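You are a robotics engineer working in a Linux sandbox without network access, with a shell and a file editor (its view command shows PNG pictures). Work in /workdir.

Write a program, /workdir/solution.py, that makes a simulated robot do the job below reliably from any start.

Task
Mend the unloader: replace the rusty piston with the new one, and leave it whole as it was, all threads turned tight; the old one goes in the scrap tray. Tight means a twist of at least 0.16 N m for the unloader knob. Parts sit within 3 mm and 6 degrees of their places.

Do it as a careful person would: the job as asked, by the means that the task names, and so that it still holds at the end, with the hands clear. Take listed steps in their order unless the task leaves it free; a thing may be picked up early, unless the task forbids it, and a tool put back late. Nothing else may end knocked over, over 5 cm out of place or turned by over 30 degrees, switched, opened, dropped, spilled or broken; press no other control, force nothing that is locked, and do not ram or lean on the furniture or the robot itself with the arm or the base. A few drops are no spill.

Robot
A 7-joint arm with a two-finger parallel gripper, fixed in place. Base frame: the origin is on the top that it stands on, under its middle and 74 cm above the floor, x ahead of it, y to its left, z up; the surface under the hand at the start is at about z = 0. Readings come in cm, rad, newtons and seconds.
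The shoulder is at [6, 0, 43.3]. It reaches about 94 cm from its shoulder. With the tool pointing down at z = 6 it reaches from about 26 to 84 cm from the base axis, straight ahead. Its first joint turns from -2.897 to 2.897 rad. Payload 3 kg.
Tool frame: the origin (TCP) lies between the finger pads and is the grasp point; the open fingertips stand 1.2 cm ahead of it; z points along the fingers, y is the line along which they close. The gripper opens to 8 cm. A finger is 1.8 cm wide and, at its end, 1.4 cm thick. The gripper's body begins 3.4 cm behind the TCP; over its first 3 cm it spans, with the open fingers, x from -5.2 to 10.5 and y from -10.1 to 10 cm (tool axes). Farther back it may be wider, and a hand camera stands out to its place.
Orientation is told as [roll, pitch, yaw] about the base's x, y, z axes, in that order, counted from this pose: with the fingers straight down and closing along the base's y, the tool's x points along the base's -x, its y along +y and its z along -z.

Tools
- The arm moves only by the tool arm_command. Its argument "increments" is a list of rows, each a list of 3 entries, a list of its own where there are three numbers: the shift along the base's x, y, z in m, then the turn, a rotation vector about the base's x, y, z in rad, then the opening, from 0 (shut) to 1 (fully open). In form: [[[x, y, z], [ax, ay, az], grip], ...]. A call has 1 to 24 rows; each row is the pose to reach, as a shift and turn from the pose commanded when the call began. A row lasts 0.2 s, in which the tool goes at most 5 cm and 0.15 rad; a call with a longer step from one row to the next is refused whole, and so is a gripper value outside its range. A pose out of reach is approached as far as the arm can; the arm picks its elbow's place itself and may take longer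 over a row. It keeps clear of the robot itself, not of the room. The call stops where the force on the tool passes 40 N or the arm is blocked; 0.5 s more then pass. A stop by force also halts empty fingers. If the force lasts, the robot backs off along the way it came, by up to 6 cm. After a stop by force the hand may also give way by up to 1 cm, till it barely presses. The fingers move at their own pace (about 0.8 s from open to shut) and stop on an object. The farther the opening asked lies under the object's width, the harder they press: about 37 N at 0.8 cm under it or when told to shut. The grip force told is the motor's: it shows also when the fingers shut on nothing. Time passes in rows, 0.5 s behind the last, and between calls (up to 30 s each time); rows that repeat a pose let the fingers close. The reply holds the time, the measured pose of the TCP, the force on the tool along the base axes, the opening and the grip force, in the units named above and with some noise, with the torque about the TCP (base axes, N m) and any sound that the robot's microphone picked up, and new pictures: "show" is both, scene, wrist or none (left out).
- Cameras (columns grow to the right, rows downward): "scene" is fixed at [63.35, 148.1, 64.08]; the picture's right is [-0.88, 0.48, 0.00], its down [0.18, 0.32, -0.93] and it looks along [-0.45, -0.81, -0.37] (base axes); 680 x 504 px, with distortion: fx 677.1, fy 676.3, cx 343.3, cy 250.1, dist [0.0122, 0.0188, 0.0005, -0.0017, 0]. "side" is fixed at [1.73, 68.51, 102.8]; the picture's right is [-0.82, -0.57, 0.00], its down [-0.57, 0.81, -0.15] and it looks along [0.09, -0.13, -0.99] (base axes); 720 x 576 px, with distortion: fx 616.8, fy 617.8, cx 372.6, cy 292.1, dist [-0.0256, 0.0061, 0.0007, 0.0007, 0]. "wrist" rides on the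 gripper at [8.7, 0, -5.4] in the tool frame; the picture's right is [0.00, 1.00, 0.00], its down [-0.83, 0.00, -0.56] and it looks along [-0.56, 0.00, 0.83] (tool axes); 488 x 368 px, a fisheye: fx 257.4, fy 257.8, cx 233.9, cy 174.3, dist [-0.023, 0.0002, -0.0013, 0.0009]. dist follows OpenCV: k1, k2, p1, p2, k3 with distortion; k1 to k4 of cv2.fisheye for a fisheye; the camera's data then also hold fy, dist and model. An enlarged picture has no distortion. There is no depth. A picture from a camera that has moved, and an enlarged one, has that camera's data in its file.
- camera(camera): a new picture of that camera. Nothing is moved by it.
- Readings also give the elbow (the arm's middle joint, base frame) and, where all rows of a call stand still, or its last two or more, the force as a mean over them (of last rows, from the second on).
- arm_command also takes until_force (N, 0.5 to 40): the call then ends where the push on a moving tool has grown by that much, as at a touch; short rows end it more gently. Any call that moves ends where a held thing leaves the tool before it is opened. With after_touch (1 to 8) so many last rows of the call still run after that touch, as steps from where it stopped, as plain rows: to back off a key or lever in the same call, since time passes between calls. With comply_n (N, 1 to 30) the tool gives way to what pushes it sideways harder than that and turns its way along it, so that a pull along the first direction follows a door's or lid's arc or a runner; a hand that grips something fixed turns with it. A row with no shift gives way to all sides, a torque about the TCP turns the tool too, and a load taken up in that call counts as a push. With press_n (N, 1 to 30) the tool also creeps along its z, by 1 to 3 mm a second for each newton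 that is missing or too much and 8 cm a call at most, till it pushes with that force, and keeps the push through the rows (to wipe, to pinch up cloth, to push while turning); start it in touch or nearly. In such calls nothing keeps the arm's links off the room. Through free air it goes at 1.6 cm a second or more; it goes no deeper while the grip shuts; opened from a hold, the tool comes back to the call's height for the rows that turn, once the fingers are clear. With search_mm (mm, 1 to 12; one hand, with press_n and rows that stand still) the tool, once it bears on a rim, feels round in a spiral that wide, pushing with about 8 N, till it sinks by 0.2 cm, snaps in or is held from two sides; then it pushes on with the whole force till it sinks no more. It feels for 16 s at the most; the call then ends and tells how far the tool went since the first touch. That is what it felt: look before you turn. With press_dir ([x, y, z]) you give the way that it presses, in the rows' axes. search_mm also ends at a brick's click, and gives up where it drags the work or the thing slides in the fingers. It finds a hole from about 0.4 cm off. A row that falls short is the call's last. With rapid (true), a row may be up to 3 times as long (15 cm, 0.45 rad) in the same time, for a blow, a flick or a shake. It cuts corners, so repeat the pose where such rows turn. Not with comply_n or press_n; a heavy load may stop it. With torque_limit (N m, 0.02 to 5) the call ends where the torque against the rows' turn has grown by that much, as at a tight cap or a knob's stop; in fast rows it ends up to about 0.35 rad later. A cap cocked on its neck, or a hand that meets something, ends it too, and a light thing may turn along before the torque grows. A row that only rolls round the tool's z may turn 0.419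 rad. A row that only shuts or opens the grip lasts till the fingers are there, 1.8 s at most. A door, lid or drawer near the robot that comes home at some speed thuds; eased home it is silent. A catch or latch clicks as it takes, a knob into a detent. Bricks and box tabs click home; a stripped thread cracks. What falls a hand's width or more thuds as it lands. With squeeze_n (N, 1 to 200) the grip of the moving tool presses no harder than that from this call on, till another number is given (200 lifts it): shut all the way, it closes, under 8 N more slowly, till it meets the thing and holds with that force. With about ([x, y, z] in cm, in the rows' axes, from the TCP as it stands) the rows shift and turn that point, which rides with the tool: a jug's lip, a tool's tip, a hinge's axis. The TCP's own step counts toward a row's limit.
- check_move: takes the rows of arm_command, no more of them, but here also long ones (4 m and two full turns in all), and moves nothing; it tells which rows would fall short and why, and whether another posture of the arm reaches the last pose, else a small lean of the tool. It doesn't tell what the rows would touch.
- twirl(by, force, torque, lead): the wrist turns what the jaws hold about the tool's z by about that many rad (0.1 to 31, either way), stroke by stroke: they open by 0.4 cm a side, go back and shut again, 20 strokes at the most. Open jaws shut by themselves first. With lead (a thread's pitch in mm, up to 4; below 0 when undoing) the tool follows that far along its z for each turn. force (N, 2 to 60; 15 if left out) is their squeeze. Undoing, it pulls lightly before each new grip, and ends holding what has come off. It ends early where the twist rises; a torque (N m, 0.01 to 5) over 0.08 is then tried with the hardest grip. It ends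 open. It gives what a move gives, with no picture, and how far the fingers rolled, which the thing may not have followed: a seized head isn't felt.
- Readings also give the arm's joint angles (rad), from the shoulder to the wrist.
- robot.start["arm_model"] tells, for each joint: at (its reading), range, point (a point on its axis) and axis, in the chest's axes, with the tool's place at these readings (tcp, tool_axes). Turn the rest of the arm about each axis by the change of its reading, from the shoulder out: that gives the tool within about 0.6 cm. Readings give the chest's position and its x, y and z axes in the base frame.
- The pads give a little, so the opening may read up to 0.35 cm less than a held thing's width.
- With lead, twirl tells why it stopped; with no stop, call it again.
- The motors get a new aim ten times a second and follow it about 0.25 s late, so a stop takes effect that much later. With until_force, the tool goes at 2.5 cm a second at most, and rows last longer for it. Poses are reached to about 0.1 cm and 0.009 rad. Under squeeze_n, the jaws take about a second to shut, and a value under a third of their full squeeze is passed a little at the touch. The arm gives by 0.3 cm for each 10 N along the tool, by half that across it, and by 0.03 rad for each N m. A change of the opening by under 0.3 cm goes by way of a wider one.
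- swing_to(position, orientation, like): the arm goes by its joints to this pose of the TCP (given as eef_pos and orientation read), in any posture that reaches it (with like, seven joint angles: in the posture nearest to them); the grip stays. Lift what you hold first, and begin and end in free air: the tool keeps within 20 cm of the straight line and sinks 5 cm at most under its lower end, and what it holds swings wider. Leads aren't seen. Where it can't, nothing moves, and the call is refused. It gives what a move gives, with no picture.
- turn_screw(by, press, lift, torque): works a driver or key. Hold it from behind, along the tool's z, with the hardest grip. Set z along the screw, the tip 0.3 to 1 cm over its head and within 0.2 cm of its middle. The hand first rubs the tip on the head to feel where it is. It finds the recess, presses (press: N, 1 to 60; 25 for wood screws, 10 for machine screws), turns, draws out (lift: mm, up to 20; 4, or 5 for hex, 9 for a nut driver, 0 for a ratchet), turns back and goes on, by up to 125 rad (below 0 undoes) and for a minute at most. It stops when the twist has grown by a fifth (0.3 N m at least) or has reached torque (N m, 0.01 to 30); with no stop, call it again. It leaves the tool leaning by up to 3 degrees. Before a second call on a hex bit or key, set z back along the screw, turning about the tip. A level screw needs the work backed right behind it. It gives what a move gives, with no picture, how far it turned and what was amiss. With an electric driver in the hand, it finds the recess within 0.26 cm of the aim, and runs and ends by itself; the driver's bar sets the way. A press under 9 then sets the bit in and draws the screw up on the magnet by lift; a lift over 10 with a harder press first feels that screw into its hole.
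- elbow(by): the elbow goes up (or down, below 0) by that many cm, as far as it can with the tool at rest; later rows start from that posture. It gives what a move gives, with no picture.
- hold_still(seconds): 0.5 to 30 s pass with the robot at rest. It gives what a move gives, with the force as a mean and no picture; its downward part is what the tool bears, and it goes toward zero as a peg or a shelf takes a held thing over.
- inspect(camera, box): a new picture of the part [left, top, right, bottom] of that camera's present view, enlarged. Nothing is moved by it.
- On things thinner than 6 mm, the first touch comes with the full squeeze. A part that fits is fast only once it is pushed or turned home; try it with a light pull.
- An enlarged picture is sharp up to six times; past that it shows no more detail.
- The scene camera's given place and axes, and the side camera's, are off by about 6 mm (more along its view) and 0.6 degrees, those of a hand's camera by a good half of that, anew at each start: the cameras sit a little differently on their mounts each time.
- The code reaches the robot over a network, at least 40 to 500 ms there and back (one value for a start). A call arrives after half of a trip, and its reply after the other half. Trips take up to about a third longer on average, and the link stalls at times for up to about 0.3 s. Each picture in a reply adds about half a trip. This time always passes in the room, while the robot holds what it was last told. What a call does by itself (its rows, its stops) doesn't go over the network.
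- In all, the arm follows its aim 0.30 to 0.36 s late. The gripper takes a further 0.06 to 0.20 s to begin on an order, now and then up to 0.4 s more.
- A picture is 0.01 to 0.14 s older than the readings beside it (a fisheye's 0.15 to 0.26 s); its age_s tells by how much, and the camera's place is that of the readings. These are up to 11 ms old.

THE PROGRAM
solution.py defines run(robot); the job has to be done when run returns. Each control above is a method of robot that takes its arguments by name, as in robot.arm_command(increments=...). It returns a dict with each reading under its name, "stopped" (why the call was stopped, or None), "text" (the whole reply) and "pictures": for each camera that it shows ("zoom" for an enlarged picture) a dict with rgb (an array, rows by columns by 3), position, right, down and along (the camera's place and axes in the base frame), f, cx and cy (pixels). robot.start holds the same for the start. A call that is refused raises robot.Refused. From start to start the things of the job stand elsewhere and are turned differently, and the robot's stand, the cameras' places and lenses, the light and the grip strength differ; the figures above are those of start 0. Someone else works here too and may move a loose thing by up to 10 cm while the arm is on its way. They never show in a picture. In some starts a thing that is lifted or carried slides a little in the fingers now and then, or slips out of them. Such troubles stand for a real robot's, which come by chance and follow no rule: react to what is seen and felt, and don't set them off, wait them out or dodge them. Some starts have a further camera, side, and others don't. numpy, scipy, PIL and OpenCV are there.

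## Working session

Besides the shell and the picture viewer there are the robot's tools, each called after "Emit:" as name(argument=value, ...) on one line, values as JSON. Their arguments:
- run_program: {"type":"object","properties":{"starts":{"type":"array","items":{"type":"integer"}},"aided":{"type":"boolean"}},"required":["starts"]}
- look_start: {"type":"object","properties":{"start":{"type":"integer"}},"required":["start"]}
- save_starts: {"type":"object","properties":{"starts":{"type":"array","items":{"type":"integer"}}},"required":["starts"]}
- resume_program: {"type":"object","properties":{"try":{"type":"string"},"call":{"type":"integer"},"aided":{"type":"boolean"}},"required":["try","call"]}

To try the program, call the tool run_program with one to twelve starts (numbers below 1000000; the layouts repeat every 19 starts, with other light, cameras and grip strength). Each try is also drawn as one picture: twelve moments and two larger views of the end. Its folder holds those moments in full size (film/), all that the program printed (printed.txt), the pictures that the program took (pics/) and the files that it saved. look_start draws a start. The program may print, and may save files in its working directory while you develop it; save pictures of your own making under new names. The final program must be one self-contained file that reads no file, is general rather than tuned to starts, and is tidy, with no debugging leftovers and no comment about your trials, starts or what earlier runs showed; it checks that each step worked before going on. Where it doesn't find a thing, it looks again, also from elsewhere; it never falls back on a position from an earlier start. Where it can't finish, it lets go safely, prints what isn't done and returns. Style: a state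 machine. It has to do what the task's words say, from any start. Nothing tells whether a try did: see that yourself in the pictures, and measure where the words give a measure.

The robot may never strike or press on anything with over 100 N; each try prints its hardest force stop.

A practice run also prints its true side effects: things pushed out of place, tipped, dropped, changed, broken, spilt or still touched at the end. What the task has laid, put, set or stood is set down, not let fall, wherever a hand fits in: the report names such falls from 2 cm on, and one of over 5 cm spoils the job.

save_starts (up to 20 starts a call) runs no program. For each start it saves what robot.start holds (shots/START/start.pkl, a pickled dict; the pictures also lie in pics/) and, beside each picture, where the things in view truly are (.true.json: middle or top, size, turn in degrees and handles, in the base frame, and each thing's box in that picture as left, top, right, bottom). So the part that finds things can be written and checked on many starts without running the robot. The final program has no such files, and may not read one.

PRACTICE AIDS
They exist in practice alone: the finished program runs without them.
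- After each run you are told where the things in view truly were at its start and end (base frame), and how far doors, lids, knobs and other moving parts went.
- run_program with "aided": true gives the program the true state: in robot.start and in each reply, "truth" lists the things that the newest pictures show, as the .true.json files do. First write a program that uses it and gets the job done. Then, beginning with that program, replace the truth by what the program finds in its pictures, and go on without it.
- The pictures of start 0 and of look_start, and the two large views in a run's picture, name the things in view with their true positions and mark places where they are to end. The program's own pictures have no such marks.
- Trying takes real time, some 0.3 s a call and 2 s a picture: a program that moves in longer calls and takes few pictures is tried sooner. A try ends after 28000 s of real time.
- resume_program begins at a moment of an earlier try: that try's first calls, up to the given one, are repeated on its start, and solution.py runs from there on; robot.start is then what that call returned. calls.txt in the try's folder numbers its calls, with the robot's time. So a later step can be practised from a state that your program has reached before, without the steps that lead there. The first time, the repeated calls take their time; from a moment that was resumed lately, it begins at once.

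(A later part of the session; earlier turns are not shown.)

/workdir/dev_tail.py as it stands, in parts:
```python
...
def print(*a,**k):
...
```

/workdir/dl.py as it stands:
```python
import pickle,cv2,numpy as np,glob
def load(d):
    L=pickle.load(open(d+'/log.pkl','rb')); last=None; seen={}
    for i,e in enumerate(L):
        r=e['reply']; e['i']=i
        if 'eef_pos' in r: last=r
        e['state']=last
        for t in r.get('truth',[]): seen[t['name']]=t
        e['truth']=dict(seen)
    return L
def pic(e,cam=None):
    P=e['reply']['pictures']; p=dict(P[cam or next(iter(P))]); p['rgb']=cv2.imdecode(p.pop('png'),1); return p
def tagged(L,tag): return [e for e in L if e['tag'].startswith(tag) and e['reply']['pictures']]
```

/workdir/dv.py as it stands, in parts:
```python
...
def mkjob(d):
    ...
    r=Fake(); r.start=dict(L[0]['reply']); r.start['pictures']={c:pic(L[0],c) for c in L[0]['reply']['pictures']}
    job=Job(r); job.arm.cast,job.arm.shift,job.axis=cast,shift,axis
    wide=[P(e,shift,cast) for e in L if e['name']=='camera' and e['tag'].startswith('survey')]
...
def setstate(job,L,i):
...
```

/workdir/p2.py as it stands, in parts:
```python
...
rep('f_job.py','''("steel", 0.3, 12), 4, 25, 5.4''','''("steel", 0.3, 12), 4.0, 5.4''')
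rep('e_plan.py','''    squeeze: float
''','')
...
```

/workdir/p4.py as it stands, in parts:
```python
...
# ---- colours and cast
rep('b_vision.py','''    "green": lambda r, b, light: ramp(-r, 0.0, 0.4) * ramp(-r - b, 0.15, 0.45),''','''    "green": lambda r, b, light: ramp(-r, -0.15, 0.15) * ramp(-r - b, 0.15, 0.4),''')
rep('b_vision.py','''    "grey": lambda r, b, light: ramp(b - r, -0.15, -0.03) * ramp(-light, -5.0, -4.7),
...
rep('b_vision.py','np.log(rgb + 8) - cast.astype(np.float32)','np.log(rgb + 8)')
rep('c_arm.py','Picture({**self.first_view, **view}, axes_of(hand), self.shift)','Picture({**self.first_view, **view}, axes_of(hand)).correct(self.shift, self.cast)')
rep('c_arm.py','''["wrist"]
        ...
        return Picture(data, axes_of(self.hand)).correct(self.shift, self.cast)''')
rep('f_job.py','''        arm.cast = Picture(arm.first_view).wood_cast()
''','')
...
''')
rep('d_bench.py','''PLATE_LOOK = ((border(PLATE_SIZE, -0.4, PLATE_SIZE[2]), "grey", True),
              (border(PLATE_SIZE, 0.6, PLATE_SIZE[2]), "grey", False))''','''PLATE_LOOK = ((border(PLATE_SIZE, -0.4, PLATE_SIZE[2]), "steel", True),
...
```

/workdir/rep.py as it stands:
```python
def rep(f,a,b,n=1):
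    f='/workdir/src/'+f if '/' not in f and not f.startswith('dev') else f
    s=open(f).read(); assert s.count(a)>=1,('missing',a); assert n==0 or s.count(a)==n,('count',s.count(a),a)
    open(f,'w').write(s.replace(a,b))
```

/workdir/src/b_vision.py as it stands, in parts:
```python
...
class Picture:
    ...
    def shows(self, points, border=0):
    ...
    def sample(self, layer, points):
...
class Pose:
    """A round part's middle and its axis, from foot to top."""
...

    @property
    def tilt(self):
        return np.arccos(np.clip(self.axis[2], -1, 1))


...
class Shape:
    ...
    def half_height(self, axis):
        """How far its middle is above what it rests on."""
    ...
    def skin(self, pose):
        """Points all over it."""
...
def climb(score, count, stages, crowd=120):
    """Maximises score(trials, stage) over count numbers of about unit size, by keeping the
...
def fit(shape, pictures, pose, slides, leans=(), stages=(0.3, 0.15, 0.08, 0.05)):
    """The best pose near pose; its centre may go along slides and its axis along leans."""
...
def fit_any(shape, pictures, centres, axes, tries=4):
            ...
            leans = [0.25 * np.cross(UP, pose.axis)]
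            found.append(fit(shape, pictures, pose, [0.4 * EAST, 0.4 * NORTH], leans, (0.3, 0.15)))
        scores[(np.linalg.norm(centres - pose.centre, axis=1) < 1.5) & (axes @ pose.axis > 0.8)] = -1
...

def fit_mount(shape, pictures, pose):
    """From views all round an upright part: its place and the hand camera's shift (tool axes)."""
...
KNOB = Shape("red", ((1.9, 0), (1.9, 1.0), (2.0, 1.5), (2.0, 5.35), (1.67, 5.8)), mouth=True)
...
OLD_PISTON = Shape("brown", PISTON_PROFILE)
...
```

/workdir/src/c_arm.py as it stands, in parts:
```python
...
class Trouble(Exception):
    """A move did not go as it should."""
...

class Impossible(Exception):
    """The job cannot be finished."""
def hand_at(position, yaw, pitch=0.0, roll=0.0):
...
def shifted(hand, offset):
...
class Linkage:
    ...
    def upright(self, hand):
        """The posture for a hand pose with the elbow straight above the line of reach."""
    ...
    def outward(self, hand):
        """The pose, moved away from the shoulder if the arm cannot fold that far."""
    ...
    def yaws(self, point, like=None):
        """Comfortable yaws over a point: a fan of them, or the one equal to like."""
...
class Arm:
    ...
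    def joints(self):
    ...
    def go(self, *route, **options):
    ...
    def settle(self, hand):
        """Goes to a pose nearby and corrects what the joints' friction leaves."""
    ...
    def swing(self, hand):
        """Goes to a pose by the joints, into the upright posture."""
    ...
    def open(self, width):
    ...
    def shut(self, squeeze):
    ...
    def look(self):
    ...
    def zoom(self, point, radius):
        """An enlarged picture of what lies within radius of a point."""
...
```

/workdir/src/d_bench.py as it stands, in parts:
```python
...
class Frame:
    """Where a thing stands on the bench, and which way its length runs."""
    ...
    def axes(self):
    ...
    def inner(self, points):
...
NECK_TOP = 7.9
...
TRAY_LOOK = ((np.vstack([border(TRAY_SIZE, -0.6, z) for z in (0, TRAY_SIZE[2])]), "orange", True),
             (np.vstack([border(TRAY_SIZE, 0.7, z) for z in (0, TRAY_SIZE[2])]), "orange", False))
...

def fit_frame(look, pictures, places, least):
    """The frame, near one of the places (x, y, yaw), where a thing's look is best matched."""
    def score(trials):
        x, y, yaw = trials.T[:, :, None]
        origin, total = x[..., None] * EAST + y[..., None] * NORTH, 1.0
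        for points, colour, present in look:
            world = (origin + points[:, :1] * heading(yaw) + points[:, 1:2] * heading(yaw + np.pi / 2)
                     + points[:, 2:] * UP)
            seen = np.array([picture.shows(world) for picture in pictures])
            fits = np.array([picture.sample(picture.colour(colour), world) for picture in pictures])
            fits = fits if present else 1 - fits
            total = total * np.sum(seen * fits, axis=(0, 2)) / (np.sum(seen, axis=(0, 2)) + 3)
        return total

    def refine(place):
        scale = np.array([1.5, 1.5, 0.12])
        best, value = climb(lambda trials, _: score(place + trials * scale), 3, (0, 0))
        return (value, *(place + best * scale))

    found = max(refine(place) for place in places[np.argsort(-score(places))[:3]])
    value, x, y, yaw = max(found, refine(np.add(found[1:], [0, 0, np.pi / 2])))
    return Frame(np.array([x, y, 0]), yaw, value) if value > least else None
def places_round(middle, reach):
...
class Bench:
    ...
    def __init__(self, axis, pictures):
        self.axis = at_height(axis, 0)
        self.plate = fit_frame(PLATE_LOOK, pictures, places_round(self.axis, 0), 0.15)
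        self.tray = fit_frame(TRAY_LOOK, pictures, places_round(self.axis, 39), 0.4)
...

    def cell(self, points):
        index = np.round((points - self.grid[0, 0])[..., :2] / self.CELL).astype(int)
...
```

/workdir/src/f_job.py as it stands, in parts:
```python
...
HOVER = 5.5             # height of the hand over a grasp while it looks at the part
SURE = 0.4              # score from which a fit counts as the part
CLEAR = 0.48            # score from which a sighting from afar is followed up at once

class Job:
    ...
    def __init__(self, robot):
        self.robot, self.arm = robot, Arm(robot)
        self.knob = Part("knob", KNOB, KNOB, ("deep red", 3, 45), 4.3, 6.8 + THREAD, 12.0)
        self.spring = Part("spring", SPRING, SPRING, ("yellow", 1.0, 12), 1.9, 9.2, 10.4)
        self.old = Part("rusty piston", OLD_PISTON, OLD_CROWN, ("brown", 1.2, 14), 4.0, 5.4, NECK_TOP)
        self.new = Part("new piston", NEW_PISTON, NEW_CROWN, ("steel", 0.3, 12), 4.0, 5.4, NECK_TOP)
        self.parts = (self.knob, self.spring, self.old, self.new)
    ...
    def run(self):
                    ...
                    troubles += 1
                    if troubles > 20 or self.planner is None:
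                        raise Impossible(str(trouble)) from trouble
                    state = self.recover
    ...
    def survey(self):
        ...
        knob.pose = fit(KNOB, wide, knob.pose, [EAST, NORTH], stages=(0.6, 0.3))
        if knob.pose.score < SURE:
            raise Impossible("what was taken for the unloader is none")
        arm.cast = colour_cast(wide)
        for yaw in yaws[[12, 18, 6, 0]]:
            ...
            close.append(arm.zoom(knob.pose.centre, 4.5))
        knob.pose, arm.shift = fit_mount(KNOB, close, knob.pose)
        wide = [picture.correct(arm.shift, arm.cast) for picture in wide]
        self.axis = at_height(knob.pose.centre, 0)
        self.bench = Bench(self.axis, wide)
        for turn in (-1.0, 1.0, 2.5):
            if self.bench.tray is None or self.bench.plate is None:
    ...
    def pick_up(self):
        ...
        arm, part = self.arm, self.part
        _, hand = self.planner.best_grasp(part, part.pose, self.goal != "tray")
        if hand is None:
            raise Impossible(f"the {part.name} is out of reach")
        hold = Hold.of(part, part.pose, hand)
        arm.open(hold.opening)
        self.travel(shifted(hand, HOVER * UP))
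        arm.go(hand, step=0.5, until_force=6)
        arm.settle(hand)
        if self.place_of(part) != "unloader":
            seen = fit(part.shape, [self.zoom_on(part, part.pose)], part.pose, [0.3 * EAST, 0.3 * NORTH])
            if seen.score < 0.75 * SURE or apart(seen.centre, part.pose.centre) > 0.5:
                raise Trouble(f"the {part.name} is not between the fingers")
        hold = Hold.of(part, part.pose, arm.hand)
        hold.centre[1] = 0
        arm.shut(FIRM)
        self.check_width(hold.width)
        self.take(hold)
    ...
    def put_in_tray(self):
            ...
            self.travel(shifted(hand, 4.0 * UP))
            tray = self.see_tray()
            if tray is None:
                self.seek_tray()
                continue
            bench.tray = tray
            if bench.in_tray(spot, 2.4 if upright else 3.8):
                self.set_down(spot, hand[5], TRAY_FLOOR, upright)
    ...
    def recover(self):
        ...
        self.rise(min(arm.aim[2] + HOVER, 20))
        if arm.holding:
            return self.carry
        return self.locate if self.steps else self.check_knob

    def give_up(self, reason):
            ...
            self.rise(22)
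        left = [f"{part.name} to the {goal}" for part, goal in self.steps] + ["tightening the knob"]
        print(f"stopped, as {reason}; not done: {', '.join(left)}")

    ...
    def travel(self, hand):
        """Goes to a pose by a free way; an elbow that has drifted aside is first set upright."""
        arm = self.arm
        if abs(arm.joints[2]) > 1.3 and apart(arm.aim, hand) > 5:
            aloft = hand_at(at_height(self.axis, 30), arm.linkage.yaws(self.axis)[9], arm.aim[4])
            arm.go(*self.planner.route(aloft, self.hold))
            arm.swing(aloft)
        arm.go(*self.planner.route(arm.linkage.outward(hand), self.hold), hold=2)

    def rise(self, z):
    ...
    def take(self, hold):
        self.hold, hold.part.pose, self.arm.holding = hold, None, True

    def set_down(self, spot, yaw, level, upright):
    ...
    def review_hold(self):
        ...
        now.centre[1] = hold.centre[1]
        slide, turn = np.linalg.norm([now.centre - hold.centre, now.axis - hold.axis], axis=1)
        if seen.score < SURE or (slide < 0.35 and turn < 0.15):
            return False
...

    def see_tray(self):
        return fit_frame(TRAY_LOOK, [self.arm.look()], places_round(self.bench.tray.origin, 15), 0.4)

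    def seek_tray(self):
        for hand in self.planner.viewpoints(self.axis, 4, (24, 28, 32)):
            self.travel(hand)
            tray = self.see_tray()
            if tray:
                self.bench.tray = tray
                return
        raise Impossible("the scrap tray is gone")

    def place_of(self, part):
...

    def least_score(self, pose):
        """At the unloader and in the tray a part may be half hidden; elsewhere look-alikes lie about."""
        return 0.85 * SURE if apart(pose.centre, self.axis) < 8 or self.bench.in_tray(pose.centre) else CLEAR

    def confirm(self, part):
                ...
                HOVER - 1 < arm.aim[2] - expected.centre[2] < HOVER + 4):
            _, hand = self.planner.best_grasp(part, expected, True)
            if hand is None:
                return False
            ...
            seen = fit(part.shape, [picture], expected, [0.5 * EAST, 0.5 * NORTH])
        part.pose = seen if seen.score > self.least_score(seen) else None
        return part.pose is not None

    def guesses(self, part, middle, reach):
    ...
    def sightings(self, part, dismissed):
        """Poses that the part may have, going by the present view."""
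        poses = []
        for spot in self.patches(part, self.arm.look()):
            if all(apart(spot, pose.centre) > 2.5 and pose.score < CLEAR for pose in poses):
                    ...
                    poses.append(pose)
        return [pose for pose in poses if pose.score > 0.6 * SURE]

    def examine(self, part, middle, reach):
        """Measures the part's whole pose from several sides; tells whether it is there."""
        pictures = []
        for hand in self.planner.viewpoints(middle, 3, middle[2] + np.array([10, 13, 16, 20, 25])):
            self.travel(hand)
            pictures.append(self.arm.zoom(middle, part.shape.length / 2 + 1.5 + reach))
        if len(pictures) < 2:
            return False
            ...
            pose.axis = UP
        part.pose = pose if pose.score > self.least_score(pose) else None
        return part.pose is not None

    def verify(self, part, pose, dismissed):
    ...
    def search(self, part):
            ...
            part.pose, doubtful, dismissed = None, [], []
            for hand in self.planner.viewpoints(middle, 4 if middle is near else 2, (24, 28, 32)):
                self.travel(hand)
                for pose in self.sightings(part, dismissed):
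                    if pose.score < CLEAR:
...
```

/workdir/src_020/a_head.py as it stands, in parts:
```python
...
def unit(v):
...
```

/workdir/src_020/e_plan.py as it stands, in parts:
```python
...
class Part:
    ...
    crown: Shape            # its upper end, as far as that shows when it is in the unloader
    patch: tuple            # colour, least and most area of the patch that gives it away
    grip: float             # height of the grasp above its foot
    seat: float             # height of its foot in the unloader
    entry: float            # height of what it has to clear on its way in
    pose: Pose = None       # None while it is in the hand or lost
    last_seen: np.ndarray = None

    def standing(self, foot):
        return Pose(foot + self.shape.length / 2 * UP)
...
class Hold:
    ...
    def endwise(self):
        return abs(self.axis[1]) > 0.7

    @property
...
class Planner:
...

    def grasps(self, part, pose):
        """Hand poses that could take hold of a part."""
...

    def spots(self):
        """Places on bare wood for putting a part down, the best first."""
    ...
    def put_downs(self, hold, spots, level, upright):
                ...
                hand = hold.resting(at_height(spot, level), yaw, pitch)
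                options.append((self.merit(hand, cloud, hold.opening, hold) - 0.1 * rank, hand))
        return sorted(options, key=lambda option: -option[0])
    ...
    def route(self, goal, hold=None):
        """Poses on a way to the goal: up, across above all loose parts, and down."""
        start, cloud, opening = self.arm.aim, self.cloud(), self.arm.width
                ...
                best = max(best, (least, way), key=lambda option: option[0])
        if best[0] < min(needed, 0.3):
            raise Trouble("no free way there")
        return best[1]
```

```bash
cd /workdir; cat > p5.py <<'E'
from rep import rep
# ---- vision: single views also get the fine stage
rep('b_vision.py','''            found.append(fit(shape, pictures, pose, [0.4 * EAST, 0.4 * NORTH], leans, (0.3, 0.15)))''',
'''            found.append(fit(shape, pictures, pose, [0.4 * EAST, 0.4 * NORTH], leans, (0.3, 0.15, 0.08)))''')
# ---- bench: tray refresh
rep('d_bench.py','''def fit_frame(look, pictures, places, least):
    """The frame, near one of the places (x, y, yaw), where a thing's look is best matched."""
    def score(trials):
        x, y, yaw = trials.T[:, :, None]
        origin, total = x[..., None] * EAST + y[..., None] * NORTH, 1.0
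        for points, colour, present in look:
            world = (origin + points[:, :1] * heading(yaw) + points[:, 1:2] * heading(yaw + np.pi / 2)
                     + points[:, 2:] * UP)
            seen = np.array([picture.shows(world) for picture in pictures])
            fits = np.array([picture.sample(picture.colour(colour), world) for picture in pictures])
            fits = fits if present else 1 - fits
            total = total * np.sum(seen * fits, axis=(0, 2)) / (np.sum(seen, axis=(0, 2)) + 3)
        return total

    def refine(place):
        scale = np.array([1.5, 1.5, 0.12])
        best, value = climb(lambda trials, _: score(place + trials * scale), 3, (0, 0))
        return (value, *(place + best * scale))

    found = max(refine(place) for place in places[np.argsort(-score(places))[:3]])
''','''def match_look(look, pictures, places):
    """How well a thing's look is matched at each of the places (x, y, yaw)."""
    x, y, yaw = places.T[:, :, None]
    origin, total = x[..., None] * EAST + y[..., None] * NORTH, 1.0
    for points, colour, present in look:
        world = (origin + points[:, :1] * heading(yaw) + points[:, 1:2] * heading(yaw + np.pi / 2)
                 + points[:, 2:] * UP)
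        seen = np.array([picture.shows(world) for picture in pictures])
        fits = np.array([picture.sample(picture.colour(colour), world) for picture in pictures])
        fits = fits if present else 1 - fits
        total = total * np.sum(seen * fits, axis=(0, 2)) / (np.sum(seen, axis=(0, 2)) + 3)
    return total


def fit_frame(look, pictures, places, least):
    """The frame, near one of the places, where a thing's look is best matched."""
    def refine(place):
        scale = np.array([1.5, 1.5, 0.12])
        best, value = climb(lambda trials, _: match_look(look, pictures, place + trials * scale), 3, (0, 0))
        return (value, *(place + best * scale))

    found = max(refine(place) for place in places[np.argsort(-match_look(look, pictures, places))[:3]])
''')
rep('d_bench.py','places_round(self.axis, 0), 0.15)','places_round(self.axis, 0), 0.2)')
rep('d_bench.py','''    def cell(self, points):''','''    def follow_tray(self, picture):
        """Moves the tray on the map if the picture shows it elsewhere; tells whether it shows it."""
        seen = fit_frame(TRAY_LOOK, [picture], places_round(self.tray.origin, 15), 0.4)
        known = np.array([[*self.tray.origin[:2], self.tray.yaw]])
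        if seen and match_look(TRAY_LOOK, [picture], known)[0] < 0.75 * seen.score:
            self.tray = seen
        return seen is not None

    def cell(self, points):''')

# ---- planner
rep('e_plan.py','''    patch: tuple            # colour, least and most area of the patch that gives it away
''','''    patch: tuple            # colour, least and most area of the patch that gives it away
    least: float            # score above that of its look-alikes on the bench
''')
rep('e_plan.py','''    last_seen: np.ndarray = None
''','''    last_seen: np.ndarray = None
    missed: list = field(default_factory=list)      # hand poses that did not get hold of it
''')
rep('e_plan.py','''        return abs(self.axis[1]) > 0.7
''','''        return abs(self.axis[1]) > 0.8
''')
rep('e_plan.py','''    @property
    def opening(self):
        return min(8.0, self.width + 2.2)
''','''    def opening(self, play=2.2):
        """How wide the fingers stand when they have that much play round the part."""
        skew = 0.0 if self.endwise else abs(self.axis[1])
        return min(8.0, (self.width + 1.8 * skew) / np.sqrt(1 - skew ** 2) + play)

    def squared(self):
        """The hold once the closing fingers have centred the part and turned it along their pads."""
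        axis = self.axis if self.endwise else unit(self.axis * [1, 0, 1])
        centre = self.centre + (self.centre @ self.axis) * (axis - self.axis)
        return Hold(self.part, centre * [1, 0, 1], axis)
''')
old=open('src/e_plan.py').read()
a=old.index('    def grasps(self, part, pose):'); b=old.index('    def spots(self):')
new='''    def grasps_standing(self, part, pose, cramped):
        """Hand poses that could take hold of a part that stands on one of its ends."""
        upper = pose.axis * np.sign(pose.axis[2])
        point = pose.centre + (part.grip - part.shape.length / 2) * upper
        pitches = np.linspace(-0.5, 0.75, 6) if cramped else (0,) if pose.axis[2] > 0 else (-0.5, 0.75)
        for yaw in [*self.linkage.yaws(point), *self.linkage.yaws(point, self.arm.aim[5])]:
            ahead, left, up = Frame(point, yaw).axes @ upper
            for pitch in pitches:
                hand = hand_at(point, yaw, np.arctan2(ahead, up) + pitch, -np.arcsin(left))
                if headroom(hand) > 0:
                    yield hand

    def grasps_lying(self, part, pose, cramped):
        """Hand poses that could take hold of a lying or leaning part, by its sides or by its ends."""
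        shape, axis = part.shape, pose.axis
        level = max(0.0, pose.centre[2] - shape.half_height(axis) - 0.1)
        holds = [((part.grip - 0.3 - shape.length / 2) * axis, 0.0)]      # as (offset, turn)
        if cramped:
            holds += [(along * shape.length * axis, skew) for along in (-0.3, 0, 0.25)
                      for skew in (0, -0.3, 0.3, -0.6, 0.6) if abs(skew) < 0.5 or not along]
        if not shape.mouth:
            holds += [(aside * unit(np.cross(UP, axis)), np.pi / 2)
                      for aside in ((-0.5, 0, 0.5) if cramped else (0,))]
        for offset, turn in holds:
            point = pose.centre + offset
            for yaw in [yaw for half in (0, np.pi)
                        for yaw in self.linkage.yaws(point, bearing(axis) + turn + half)]:
                for pitch in np.linspace(-0.56, 0.88, 10 if cramped else 19):
                    hand = hand_at(point, yaw, pitch)
                    lift = max(-headroom(hand, level), 0.3 * (shape.radius - 1))
                    for more in (0, 0.4):
                        if lift + more < 0.85 + 0.4 * (shape.radius - 1):
                            yield shifted(hand, (lift + more) * UP)

    def best_grasp(self, part, pose, to_stand, cramped=False):
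        """The best grasp as (merit, hand pose, opening); to_stand favours one from which the part
        can be stood up, and cramped admits skewed, slanted and narrow ones."""
        cloud = self.cloud(without=part)
        options = [(-20.0, None, 0.0)]
        grasps = self.grasps_standing if abs(pose.axis[2]) > 0.85 else self.grasps_lying
        for hand in grasps(part, pose, cramped):
            hold = Hold.of(part, pose, hand)
            opening = hold.opening(0.8) if cramped else hold.opening()
            merit = self.merit(hand, cloud, opening, enough=2.5 if pose.tilt < 0.5 and not cramped else 1)
            if pose.tilt > 0.5 or cramped:
                missing = hold.pitch_for(0.0, 0.0)[1] if to_stand and merit > 0 else np.inf
                if missing < part.safe_tilt - 0.03:
                    merit += 1.5 - 2 * missing
                else:
                    merit -= 0.3 * abs(hand[4]) + 0.3 * hold.endwise
                merit -= 0.5 * max(hand[2] - pose.centre[2], 0) * (pose.tilt > 0.5)
                merit -= 1.0 * abs(hold.axis[1]) * (not hold.endwise)
            merit -= sum(2 * np.exp(-np.sum(((hand - other) * [1, 1, 1, 3, 3, 3]) ** 2))
                         for other in part.missed)
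            options.append((merit, hand, opening))
        return max(options, key=lambda option: option[0])

    def grasp(self, part, to_stand):
        """The hand pose and the opening with which to take a part; plain grasps go first."""
        best = self.best_grasp(part, part.pose, to_stand)
        if best[0] < 0:
            other = self.best_grasp(part, part.pose, to_stand, cramped=True)
            best = other if other[0] > best[0] + 0.3 else best
        return best[1:]

'''
open('src/e_plan.py','w').write(old[:a]+new+old[b:])
rep('e_plan.py','hand, cloud, hold.opening, hold)','hand, cloud, hold.opening(), hold)')
rep('e_plan.py','''        """Poses on a way to the goal: up, across above all loose parts, and down."""''','''        """Poses on a free way to the goal: up, across above all loose parts, and down; else None."""''')
rep('e_plan.py','''        if best[0] < min(needed, 0.3):
            raise Trouble("no free way there")
        return best[1]
''','''        return best[1] if best[0] >= min(needed, 0.3) else None
''')
rep('c_arm.py','''class Impossible(Exception):''','''class NoWay(Trouble):
    """No free way leads to a pose."""


class Impossible(Exception):''')

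# ---- job
rep('f_job.py','''SURE = 0.4              # score from which a fit counts as the part
''','''SURE = 0.34             # score from which a fit counts as the part
''')
rep('f_job.py','''("deep red", 3, 45), 4.3,''','''("deep red", 3, 45), 0.4, 4.3,''')
rep('f_job.py','''("yellow", 1.0, 12), 1.9,''','''("yellow", 1.0, 12), 0.48, 1.9,''')
rep('f_job.py','''("brown", 1.2, 14), 4.0, 5.4, NECK_TOP)''','''("brown", 1.2, 14), SURE, 4.0, 5.4, NECK_TOP)''')
rep('f_job.py','''("steel", 0.3, 12), 4.0, 5.4, NECK_TOP)''','''("steel", 0.3, 12), 0.37, 4.0, 5.4, NECK_TOP)''')
rep('f_job.py','''        if knob.pose.score < SURE:
            raise Impossible("what was taken for the unloader is none")
        arm.cast''','''        arm.cast''')
rep('f_job.py','''        knob.pose, arm.shift = fit_mount(KNOB, close, knob.pose)
''','''        knob.pose, arm.shift = fit_mount(KNOB, close, knob.pose)
        if knob.pose.score < SURE:
            arm.shift = np.zeros(3)
            raise Trouble("the knob's outline does not fit from near by")
''')
rep('f_job.py','''                    if troubles > 20 or self.planner is None:
                        raise Impossible(str(trouble)) from trouble''','''                    if troubles > (30 if self.planner else 3):
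                        raise Impossible(str(trouble)) from trouble''')
rep('f_job.py','''        if arm.holding:
            return self.carry
        return self.locate if self.steps else self.check_knob''','''        if self.planner is None:
            return self.find_unloader
        if arm.holding:
            return self.carry
        return self.locate if self.steps else self.check_knob''')
rep('f_job.py','''        _, hand = self.planner.best_grasp(part, part.pose, self.goal != "tray")
        if hand is None:
            raise Impossible(f"the {part.name} is out of reach")
        hold = Hold.of(part, part.pose, hand)
        arm.open(hold.opening)
        self.travel(shifted(hand, HOVER * UP))
        arm.go(hand, step=0.5, until_force=6)
        arm.settle(hand)
        if self.place_of(part) != "unloader":
            seen = fit(part.shape, [self.zoom_on(part, part.pose)], part.pose, [0.3 * EAST, 0.3 * NORTH])
            if seen.score < 0.75 * SURE or apart(seen.centre, part.pose.centre) > 0.5:
                raise Trouble(f"the {part.name} is not between the fingers")
        hold = Hold.of(part, part.pose, arm.hand)
        hold.centre[1] = 0
        arm.shut(FIRM)
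''','''        hand, opening = self.planner.grasp(part, self.goal != "tray")
        if hand is None:
            raise Impossible(f"the {part.name} is out of reach")
        part.missed.append(hand)
        arm.open(opening)
        self.travel(shifted(hand, HOVER * UP))
        arm.settle(shifted(hand, HOVER * UP))
        arm.go(hand, step=0.5, until_force=6)
        arm.settle(hand)
        if self.place_of(part) != "unloader" and part.pose.tilt < 0.15:
            seen = fit(part.shape, [self.zoom_on(part, part.pose)], part.pose, [0.3 * EAST, 0.3 * NORTH])
            if seen.score < 0.85 * SURE or apart(seen.centre, part.pose.centre) > 0.5:
                raise Trouble(f"the {part.name} is not between the fingers")
        hold = Hold.of(part, part.pose, arm.hand).squared()
        arm.shut(FIRM)
''')
rep('f_job.py','''        self.hold, hold.part.pose, self.arm.holding = hold, None, True
''','''        self.hold, self.arm.holding = hold, True
        hold.part.pose, hold.part.missed = None, []
''')
rep('f_job.py','''            tray = self.see_tray()
            if tray is None:
                self.seek_tray()
                continue
            bench.tray = tray
            if bench.in_tray(spot, 2.4 if upright else 3.8):''','''            if not bench.follow_tray(self.arm.look()):
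                self.seek_tray()
            elif bench.in_tray(spot, 2.4 if upright else 3.8):''')
rep('f_job.py','''        left = [f"{part.name} to the {goal}" for part, goal in self.steps] + ["tightening the knob"]
        print(f"stopped, as {reason}; not done: {', '.join(left)}")''','''        left = [f"{part.name} to the {goal}" for part, goal in self.steps if goal != "bench"]
        print(f"stopped, as {reason}; not done: {', '.join([*left, 'tightening the knob'])}")''')
rep('f_job.py','''        """Goes to a pose by a free way; an elbow that has drifted aside is first set upright."""
        arm = self.arm
        if abs(arm.joints[2]) > 1.3 and apart(arm.aim, hand) > 5:
            aloft = hand_at(at_height(self.axis, 30), arm.linkage.yaws(self.axis)[9], arm.aim[4])
            arm.go(*self.planner.route(aloft, self.hold))
            arm.swing(aloft)
        arm.go(*self.planner.route(arm.linkage.outward(hand), self.hold), hold=2)
''','''        """Goes to a pose by a free way; failing that, or if the elbow has drifted aside, by way of
        an upright posture high over the unloader."""
        arm, route = self.arm, self.planner.route
        hand = arm.linkage.outward(hand)
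        drifted = abs(arm.joints[2]) > 1.3 and apart(arm.aim, hand) > 5
        way = None if drifted else route(hand, self.hold)
        if way is None:
            aloft = hand_at(at_height(self.axis, 30), arm.linkage.yaws(self.axis)[9], arm.aim[4])
            detour = route(aloft, self.hold) or route(np.r_[aloft[:5], arm.aim[5]], self.hold)
            if detour:
                arm.go(*detour)
                arm.swing(aloft)
            way = route(hand, self.hold)
        if way is None:
            raise NoWay("no free way leads there")
        arm.go(*way, hold=2)

    def tour(self, point, count, heights=(24, 28, 32)):
        """Stops at one viewpoint of a point after another, leaving out those that it can't get to."""
        for hand in self.planner.viewpoints(point, count, heights):
            try:
                self.travel(hand)
            except NoWay:
                continue
            yield hand
''')
rep('f_job.py','''        arm.open(hold.opening)
''','''        arm.open(hold.opening())
''')
rep('f_job.py','''        slide, turn = np.linalg.norm([now.centre - hold.centre, now.axis - hold.axis], axis=1)
        if seen.score < SURE or''','''        slide, turn = np.linalg.norm([now.centre - hold.centre, np.cross(now.axis, hold.axis)], axis=1)
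        if seen.score < 0.4 or''')
rep('f_job.py','''    def see_tray(self):
        return fit_frame(TRAY_LOOK, [self.arm.look()], places_round(self.bench.tray.origin, 15), 0.4)

    def seek_tray(self):
        for hand in self.planner.viewpoints(self.axis, 4, (24, 28, 32)):
            self.travel(hand)
            tray = self.see_tray()
            if tray:
                self.bench.tray = tray
                return
        raise Impossible("the scrap tray is gone")
''','''    def seek_tray(self):
        if not any(self.bench.follow_tray(self.arm.look()) for _ in self.tour(self.axis, 4)):
            raise Impossible("the scrap tray is gone")
''')
rep('f_job.py','''    def least_score(self, pose):
        """At the unloader and in the tray a part may be half hidden; elsewhere look-alikes lie about."""
        return 0.85 * SURE if apart(pose.centre, self.axis) < 8 or self.bench.in_tray(pose.centre) else CLEAR
''','''    def accept(self, part, pose):
        """Takes a fitted pose for the part's if it is good enough.  At the unloader and in the tray
        the part may be half hidden; elsewhere look-alikes lie about."""
        sheltered = apart(pose.centre, self.axis) < 8 or self.bench.in_tray(pose.centre)
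        part.pose = pose if pose.score > (SURE if sheltered else part.least) else None
        return part.pose is not None
''')
rep('f_job.py','''        part.pose = seen if seen.score > self.least_score(seen) else None
        return part.pose is not None
''','''        return self.accept(part, seen)
''')
rep('f_job.py','''        part.pose = pose if pose.score > self.least_score(pose) else None
        return part.pose is not None
''','''        return self.accept(part, pose)
''')
rep('f_job.py','''            _, hand = self.planner.best_grasp(part, expected, True)
''','''            hand = self.planner.best_grasp(part, expected, True)[1]
''')
rep('f_job.py','''        poses = []
        for spot in self.patches(part, self.arm.look()):''','''        view, poses = self.arm.look(), []
        self.bench.follow_tray(view)
        for spot in self.patches(part, view):''')
rep('f_job.py','if pose.score > 0.6 * SURE]','if pose.score > 0.7 * SURE]')
rep('f_job.py','''        pictures = []
        for hand in self.planner.viewpoints(middle, 3, middle[2] + np.array([10, 13, 16, 20, 25])):
            self.travel(hand)
            pictures.append(self.arm.zoom(middle, part.shape.length / 2 + 1.5 + reach))
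''','''        pictures = [self.arm.zoom(middle, part.shape.length / 2 + 1.5 + reach)
                    for _ in self.tour(middle, 3, middle[2] + np.array([10, 13, 16, 20, 25]))]
''')
rep('f_job.py','''            for hand in self.planner.viewpoints(middle, 4 if middle is near else 2, (24, 28, 32)):
                self.travel(hand)
''','''            for _ in self.tour(middle, 4 if middle is near else 2):
''')
E
python p5.py; ./mk.sh dev
cat > t47.py <<'E'
from dv import *
import sys
rng=np.random.default_rng(int(sys.argv[2]))
job,L=mkjob('runs/'+sys.argv[1]); setstate(job,L,183); b=job.bench; pl=job.planner
for p in job.parts: p.pose=None
print('tray in plate',b.plate.inner(b.tray.origin))
for k in range(30):
    part=job.old
    while True:
        c=b.axis+np.r_[rng.uniform(-11,11,2),0]; ax=heading(rng.uniform(0,6.3))
        ends=c+np.linspace(-2.5,2.5,7)[:,None]*ax; lev=b.level(ends)
        pose=Pose(c+(b.level(c)+0.9)*UP,ax); sk=OLD_PISTON.skin(pose)
        if apart(c,b.axis)<11 and np.linalg.norm(b.obstacles()[:,None]-(ends+pose.centre[2]*UP+0.1*UP),axis=-1).min()>0.9 and not b.in_unloader(sk).any(): break
    part.pose=pose; t=time.time(); cl=pl.cloud(part)
    m0,h0,o0=pl.best_grasp(part,pose,False); t1=time.time(); h,o=pl.grasp(part,False)
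    g=lambda h,o: min(pl.clearance(h+[0,0,z,0,0,0],cl,o) for z in (0,1,2,3,4))
    print(b.plate.inner(c)[:2],(ax@b.plate.axes.T)[:2],'plain %.2f gap %.2f -> %.2f'%(m0,g(h0,o0),g(h,o)),'pitch %.2f open %.1f skew %.2f dz %.2f  %.1fs'%(h[4],o,Hold.of(part,pose,h).axis[1],h[2]-pose.centre[2],time.time()-t1),flush=True)
E
export OMP_NUM_THREADS=1; python t47.py 019_start0 1 > v/a.txt & python t47.py 019_start14 2 >v/b.txt; wait; cat v/a.txt v/b.txt | awk '/plain -|tray/'; cat v/a.txt v/b.txt | wc -l
```

```text
1703 solution.py
tray in plate [-16.73  -1.51   0.  ]
[ 3.31 -6.55] [-0.89  0.46] plain -2.05 gap -0.12 -> 0.89 pitch -0.24 open 3.2 skew 0.30 dz 0.60  0.6s
[-6.77 -4.88] [-0.17  0.99] plain -0.38 gap 0.30 -> 0.30 pitch -0.16 open 7.2 skew 1.00 dz 0.55  0.5s
[-6.09 -6.14] [-1.    0.01] plain -0.04 gap 0.35 -> 0.35 pitch -0.16 open 4.0 skew -0.00 dz 0.55  0.6s
[-7.41  3.38] [0.36 0.93] plain -2.27 gap -0.19 -> -0.19 pitch 0.72 open 4.0 skew 0.00 dz 0.72  0.5s
[-2.03  3.17] [0.91 0.42] plain -2.25 gap -0.15 -> -0.09 pitch 0.24 open 5.8 skew -1.00 dz 0.50  0.7s
[ 4.24 -3.83] [0.99 0.14] plain -2.51 gap -0.20 -> -0.26 pitch 0.72 open 2.6 skew 0.00 dz 0.62  0.8s
[ 4.38 -3.86] [-1.    0.09] plain -0.88 gap 0.18 -> 0.43 pitch 0.40 open 3.2 skew -0.30 dz 0.58  0.8s
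[-8.36  3.88] [ 0.98 -0.21] plain -0.86 gap 0.20 -> 0.47 pitch -0.08 open 3.2 skew -0.30 dz 0.49  0.6s
tray in plate [16.53  1.66  0.  ]
[0.59 6.85] [-0.93  0.37] plain -3.34 gap -1.41 -> -1.41 pitch -0.08 open 7.2 skew -1.00 dz 0.49  0.7s
[-3.16  6.58] [ 0.98 -0.18] plain -1.65 gap -0.34 -> -0.34 pitch -0.24 open 7.2 skew 1.00 dz 0.60  0.6s
[-9.13  3.16] [-0.13 -0.99] plain -3.44 gap -0.46 -> 0.82 pitch 0.08 open 3.2 skew 0.30 dz 0.49  0.6s
[ 7.01 -5.17] [0.07 1.  ] plain -0.19 gap 0.80 -> 1.10 pitch -0.08 open 2.6 skew 0.00 dz 0.49  0.5s
[ 6.81 -5.54] [-0.97  0.24] plain -1.13 gap 0.11 -> 0.50 pitch 0.24 open 2.6 skew -0.00 dz 0.60  0.6s
[ 0.18 10.08] [0.13 0.99] plain -3.18 gap -0.48 -> -0.89 pitch 0.08 open 2.6 skew -0.00 dz 0.49  0.6s
[5.48 6.98] [0.75 0.66] plain -5.04 gap -0.89 -> -0.32 pitch 0.40 open 3.2 skew 0.30 dz 0.68  0.5s
[5.33 8.71] [ 1.   -0.06] plain -3.42 gap -0.50 -> -0.18 pitch 0.56 open 5.8 skew 1.00 dz 0.71  0.6s
[ 2.66 10.25] [0.02 1.  ] plain -2.98 gap -0.86 -> 0.13 pitch -0.08 open 2.6 skew 0.00 dz 0.49  0.7s
[0.85 8.36] [0.84 0.54] plain -4.45 gap -0.69 -> -1.39 pitch 0.08 open 4.2 skew 0.56 dz 0.49  0.5s
[-7.44  0.8 ] [-0.31 -0.95] plain -0.75 gap 0.24 -> 0.72 pitch -0.24 open 5.8 skew -1.00 dz 0.60  0.5s
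[3.17 3.56] [-0.99 -0.11] plain -1.73 gap -0.01 -> -0.01 pitch 0.32 open 7.2 skew 1.00 dz 0.54  0.8s
[-2.93 -6.41] [ 0.84 -0.55] plain -0.38 gap 0.55 -> 0.55 pitch 0.72 open 7.2 skew 1.00 dz 0.72  0.6s
[ 3.62 10.13] [ 0.95 -0.32] plain -3.69 gap -1.32 -> -1.32 pitch 0.24 open 5.8 skew 1.00 dz 0.60  0.7s
[-3.76 10.04] [-0.74  0.68] plain -9.05 gap -1.82 -> -0.81 pitch 0.24 open 4.2 skew -0.56 dz 0.60  0.7s
[7.36 6.62] [ 0.74 -0.67] plain -3.31 gap -0.47 -> -0.47 pitch 0.40 open 4.0 skew 0.00 dz 0.68  0.7s
[-3.37  5.31] [-0.99 -0.13] plain -1.80 gap 0.04 -> 0.04 pitch 0.40 open 7.2 skew 1.00 dz 0.68  0.7s
[ 6.41 -0.59] [-0.12 -0.99] plain -1.82 gap 0.04 -> 0.21 pitch -0.24 open 5.8 skew 1.00 dz 0.60  0.5s
62
```

```bash
cd /workdir; cat > p6.py <<'E'
from rep import rep
rep('e_plan.py','''        return abs(self.axis[1]) > 0.8
''','''        return abs(self.axis[1]) > 0.9
''')
rep('e_plan.py','''        skew = 0.0 if self.endwise else abs(self.axis[1])
        return min(8.0, (self.width + 1.8 * skew) / np.sqrt(1 - skew ** 2) + play)
''','''        shape, across = self.part.shape, abs(self.axis[1])
        along = np.sqrt(max(1 - across ** 2, 1e-6))
        whole = shape.length * across + 2 * shape.radius * along
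        return min(whole + play, (2 * shape.radius + 1.8 * across) / along + play, 8.0)
''')
rep('e_plan.py','''            holds += [(along * shape.length * axis, skew) for along in (-0.3, 0, 0.25)
                      for skew in (0, -0.3, 0.3, -0.6, 0.6) if abs(skew) < 0.5 or not along]
        if not shape.mouth:
            holds += [(aside * unit(np.cross(UP, axis)), np.pi / 2)
                      for aside in ((-0.5, 0, 0.5) if cramped else (0,))]
''','''            holds += [(along * shape.length * axis, skew) for along in (-0.35, -0.18, 0, 0.18, 0.35)
                      for skew in np.linspace(-1, 1, 11) if abs(skew) + 2 * abs(along) < 1.15]
        if not shape.mouth:
            ways = lattice([-0.5, 0, 0.5], [-0.2, 0, 0.2]) if cramped else [(0, 0)]
            holds += [(aside * unit(np.cross(UP, axis)), np.pi / 2 + skew) for aside, skew in ways]
''')
E
python p6.py; sed -i 's/for k in range(30):/print("leaflet",b.leaflet.inner(b.axis),b.leaflet.yaw-b.plate.yaw)\nfor k in range(30):/; s/pitch %.2f open/yaw %.2f pitch %.2f open/; s/%(h\[4\],o/%(wrap(h[5]-b.plate.yaw),h[4],o/' t47.py
export OMP_NUM_THREADS=1; python t47.py 019_start0 1 > v/a.txt & python t47.py 019_start14 2 >v/b.txt; wait; cat v/a.txt v/b.txt | awk '/-> -|-> 0.[01]|tray|leaf/'; python - <<'E'
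from dv import *
for d in sorted(glob.glob('runs/018*'))+['runs/019_start%d'%i for i in (9,10,11,13,14,15,16,17,18)]:
    job,L=mkjob(d); b=job.bench; print(d[14:],b.leaflet.inner(b.axis)[:2].round(0),b.plate.inner(b.tray.origin)[:2].round(0),end='; ')
E
```

```text
tray in plate [-16.73  -1.51   0.  ]
leaflet [  1.95 -27.11   0.  ] 3.110122789182418
[ 4.24 -3.83] [0.99 0.14] plain -2.51 gap -0.20 -> 0.15 yaw -0.26 pitch 0.40 open 3.5 skew 0.39 dz 0.58  1.9s
tray in plate [16.53  1.66  0.  ]
leaflet [  5.01 -10.48   0.  ] 0.024964392375481648
[-3.16  6.58] [ 0.98 -0.18] plain -1.65 gap -0.34 -> -0.21 yaw -1.55 pitch -0.24 open 6.1 skew 0.98 dz 0.60  1.5s
[ 0.18 10.08] [0.13 0.99] plain -3.18 gap -0.48 -> -1.06 yaw -1.70 pitch 0.08 open 2.6 skew -0.00 dz 0.49  1.4s
[5.48 6.98] [0.75 0.66] plain -5.04 gap -0.89 -> -1.15 yaw -1.83 pitch -0.24 open 4.2 skew 0.56 dz 0.60  1.2s
[5.33 8.71] [ 1.   -0.06] plain -3.42 gap -0.50 -> -0.68 yaw -1.43 pitch 0.08 open 6.1 skew 0.98 dz 0.49  1.4s
[ 2.66 10.25] [0.02 1.  ] plain -2.98 gap -0.86 -> -0.02 yaw -1.59 pitch -0.08 open 2.6 skew 0.00 dz 0.49  1.5s
[0.85 8.36] [0.84 0.54] plain -4.45 gap -0.69 -> -0.10 yaw -1.57 pitch -0.08 open 6.0 skew 0.84 dz 0.49  1.3s
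[3.17 3.56] [-0.99 -0.11] plain -1.73 gap -0.01 -> -0.01 yaw 1.68 pitch 0.32 open 7.2 skew 1.00 dz 0.54  1.8s
[ 3.62 10.13] [ 0.95 -0.32] plain -3.69 gap -1.32 -> -0.97 yaw -1.70 pitch 0.24 open 6.1 skew 0.98 dz 0.60  1.5s
[-3.76 10.04] [-0.74  0.68] plain -9.05 gap -1.82 -> -0.09 yaw -1.54 pitch -0.08 open 5.2 skew -0.72 dz 0.49  1.6s
[7.36 6.62] [ 0.74 -0.67] plain -3.31 gap -0.47 -> -0.07 yaw -1.34 pitch -0.24 open 4.2 skew 0.56 dz 0.60  1.5s
[-3.37  5.31] [-0.99 -0.13] plain -1.80 gap 0.04 -> 0.15 yaw 1.90 pitch 0.40 open 6.1 skew 0.98 dz 0.68  1.5s
0 [  2. -27.] [-17.  -2.]; 1 [-16. -19.] [-17.  -2.]; 12 [  4. -17.] [-17.  -2.]; 2 [  4. -15.] [17.  2.]; 21 [  5. -14.] [17.  2.]; 22 [ -3. -22.] [16.  2.]; 3 [ -2. -21.] [17.  2.]; 4 [-10. -13.] [-17.  -2.]; 5 [ 11. -22.] [17.  2.]; 6 [-11. -12.] [17.  2.]; 7 [ -2. -24.] [-17.  -2.]; 8 [-18. -19.] [-17.  -2.]; 9 [-13. -24.] [-16.  -2.]; 10 [ -1. -21.] [-11.   9.]; 11 [ -1. -26.] [-16.  -2.]; 13 [  1. -24.] [17.  1.]; 14 [  0. -11.] [17.  2.]; 15 [  1. -20.] [17.  2.]; 16 [-15. -14.] [17.  2.]; 17 [ -1. -21.] [-13.   3.]; 18 [  1. -21.] [-17.  -2.]; 
```

```bash
cd /workdir; cat > p7.py <<'E'
from rep import rep
rep('f_job.py','''        arm.settle(shifted(hand, HOVER * UP))
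''','')
rep('e_plan.py','''            merit = self.merit(hand, cloud, opening, enough=2.5 if pose.tilt < 0.5 and not cramped else 1)
            if pose.tilt > 0.5 or cramped:
''','''            plain = pose.tilt < 0.5 and not cramped
            merit = self.merit(hand, cloud, opening, enough=2.5 if plain else 1.0)
            if merit < options[-1][0] - 1.5:
                continue
            if cramped:
                merit = min(merit, self.merit(shifted(hand, 2 * UP), cloud, opening, enough=1.0))
            if not plain:
''')
rep('e_plan.py','''            if merit < options[-1][0] - 1.5:
                continue
''','')
E
python p7.py; sed -n '/def best_grasp/,/def spots/p' src/e_plan.py; ./mk.sh dev x2.py
```

```text
    def best_grasp(self, part, pose, to_stand, cramped=False):
        """The best grasp as (merit, hand pose, opening); to_stand favours one from which the part
        can be stood up, and cramped admits skewed, slanted and narrow ones."""
        cloud = self.cloud(without=part)
        options = [(-20.0, None, 0.0)]
        grasps = self.grasps_standing if abs(pose.axis[2]) > 0.85 else self.grasps_lying
        for hand in grasps(part, pose, cramped):
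            hold = Hold.of(part, pose, hand)
            opening = hold.opening(0.8) if cramped else hold.opening()
            plain = pose.tilt < 0.5 and not cramped
            merit = self.merit(hand, cloud, opening, enough=2.5 if plain else 1.0)
            if cramped:
                merit = min(merit, self.merit(shifted(hand, 2 * UP), cloud, opening, enough=1.0))
            if not plain:
                missing = hold.pitch_for(0.0, 0.0)[1] if to_stand and merit > 0 else np.inf
                if missing < part.safe_tilt - 0.03:
                    merit += 1.5 - 2 * missing
                else:
                    merit -= 0.3 * abs(hand[4]) + 0.3 * hold.endwise
                merit -= 0.5 * max(hand[2] - pose.centre[2], 0) * (pose.tilt > 0.5)
                merit -= 1.0 * abs(hold.axis[1]) * (not hold.endwise)
            merit -= sum(2 * np.exp(-np.sum(((hand - other) * [1, 1, 1, 3, 3, 3]) ** 2))
                         for other in part.missed)
            options.append((merit, hand, opening))
        return max(options, key=lambda option: option[0])

    def grasp(self, part, to_stand):
        """The hand pose and the opening with which to take a part; plain grasps go first."""
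        best = self.best_grasp(part, part.pose, to_stand)
        if best[0] < 0:
            other = self.best_grasp(part, part.pose, to_stand, cramped=True)
            best = other if other[0] > best[0] + 0.3 else best
        return best[1:]

    def spots(self):
1726 solution.py
```

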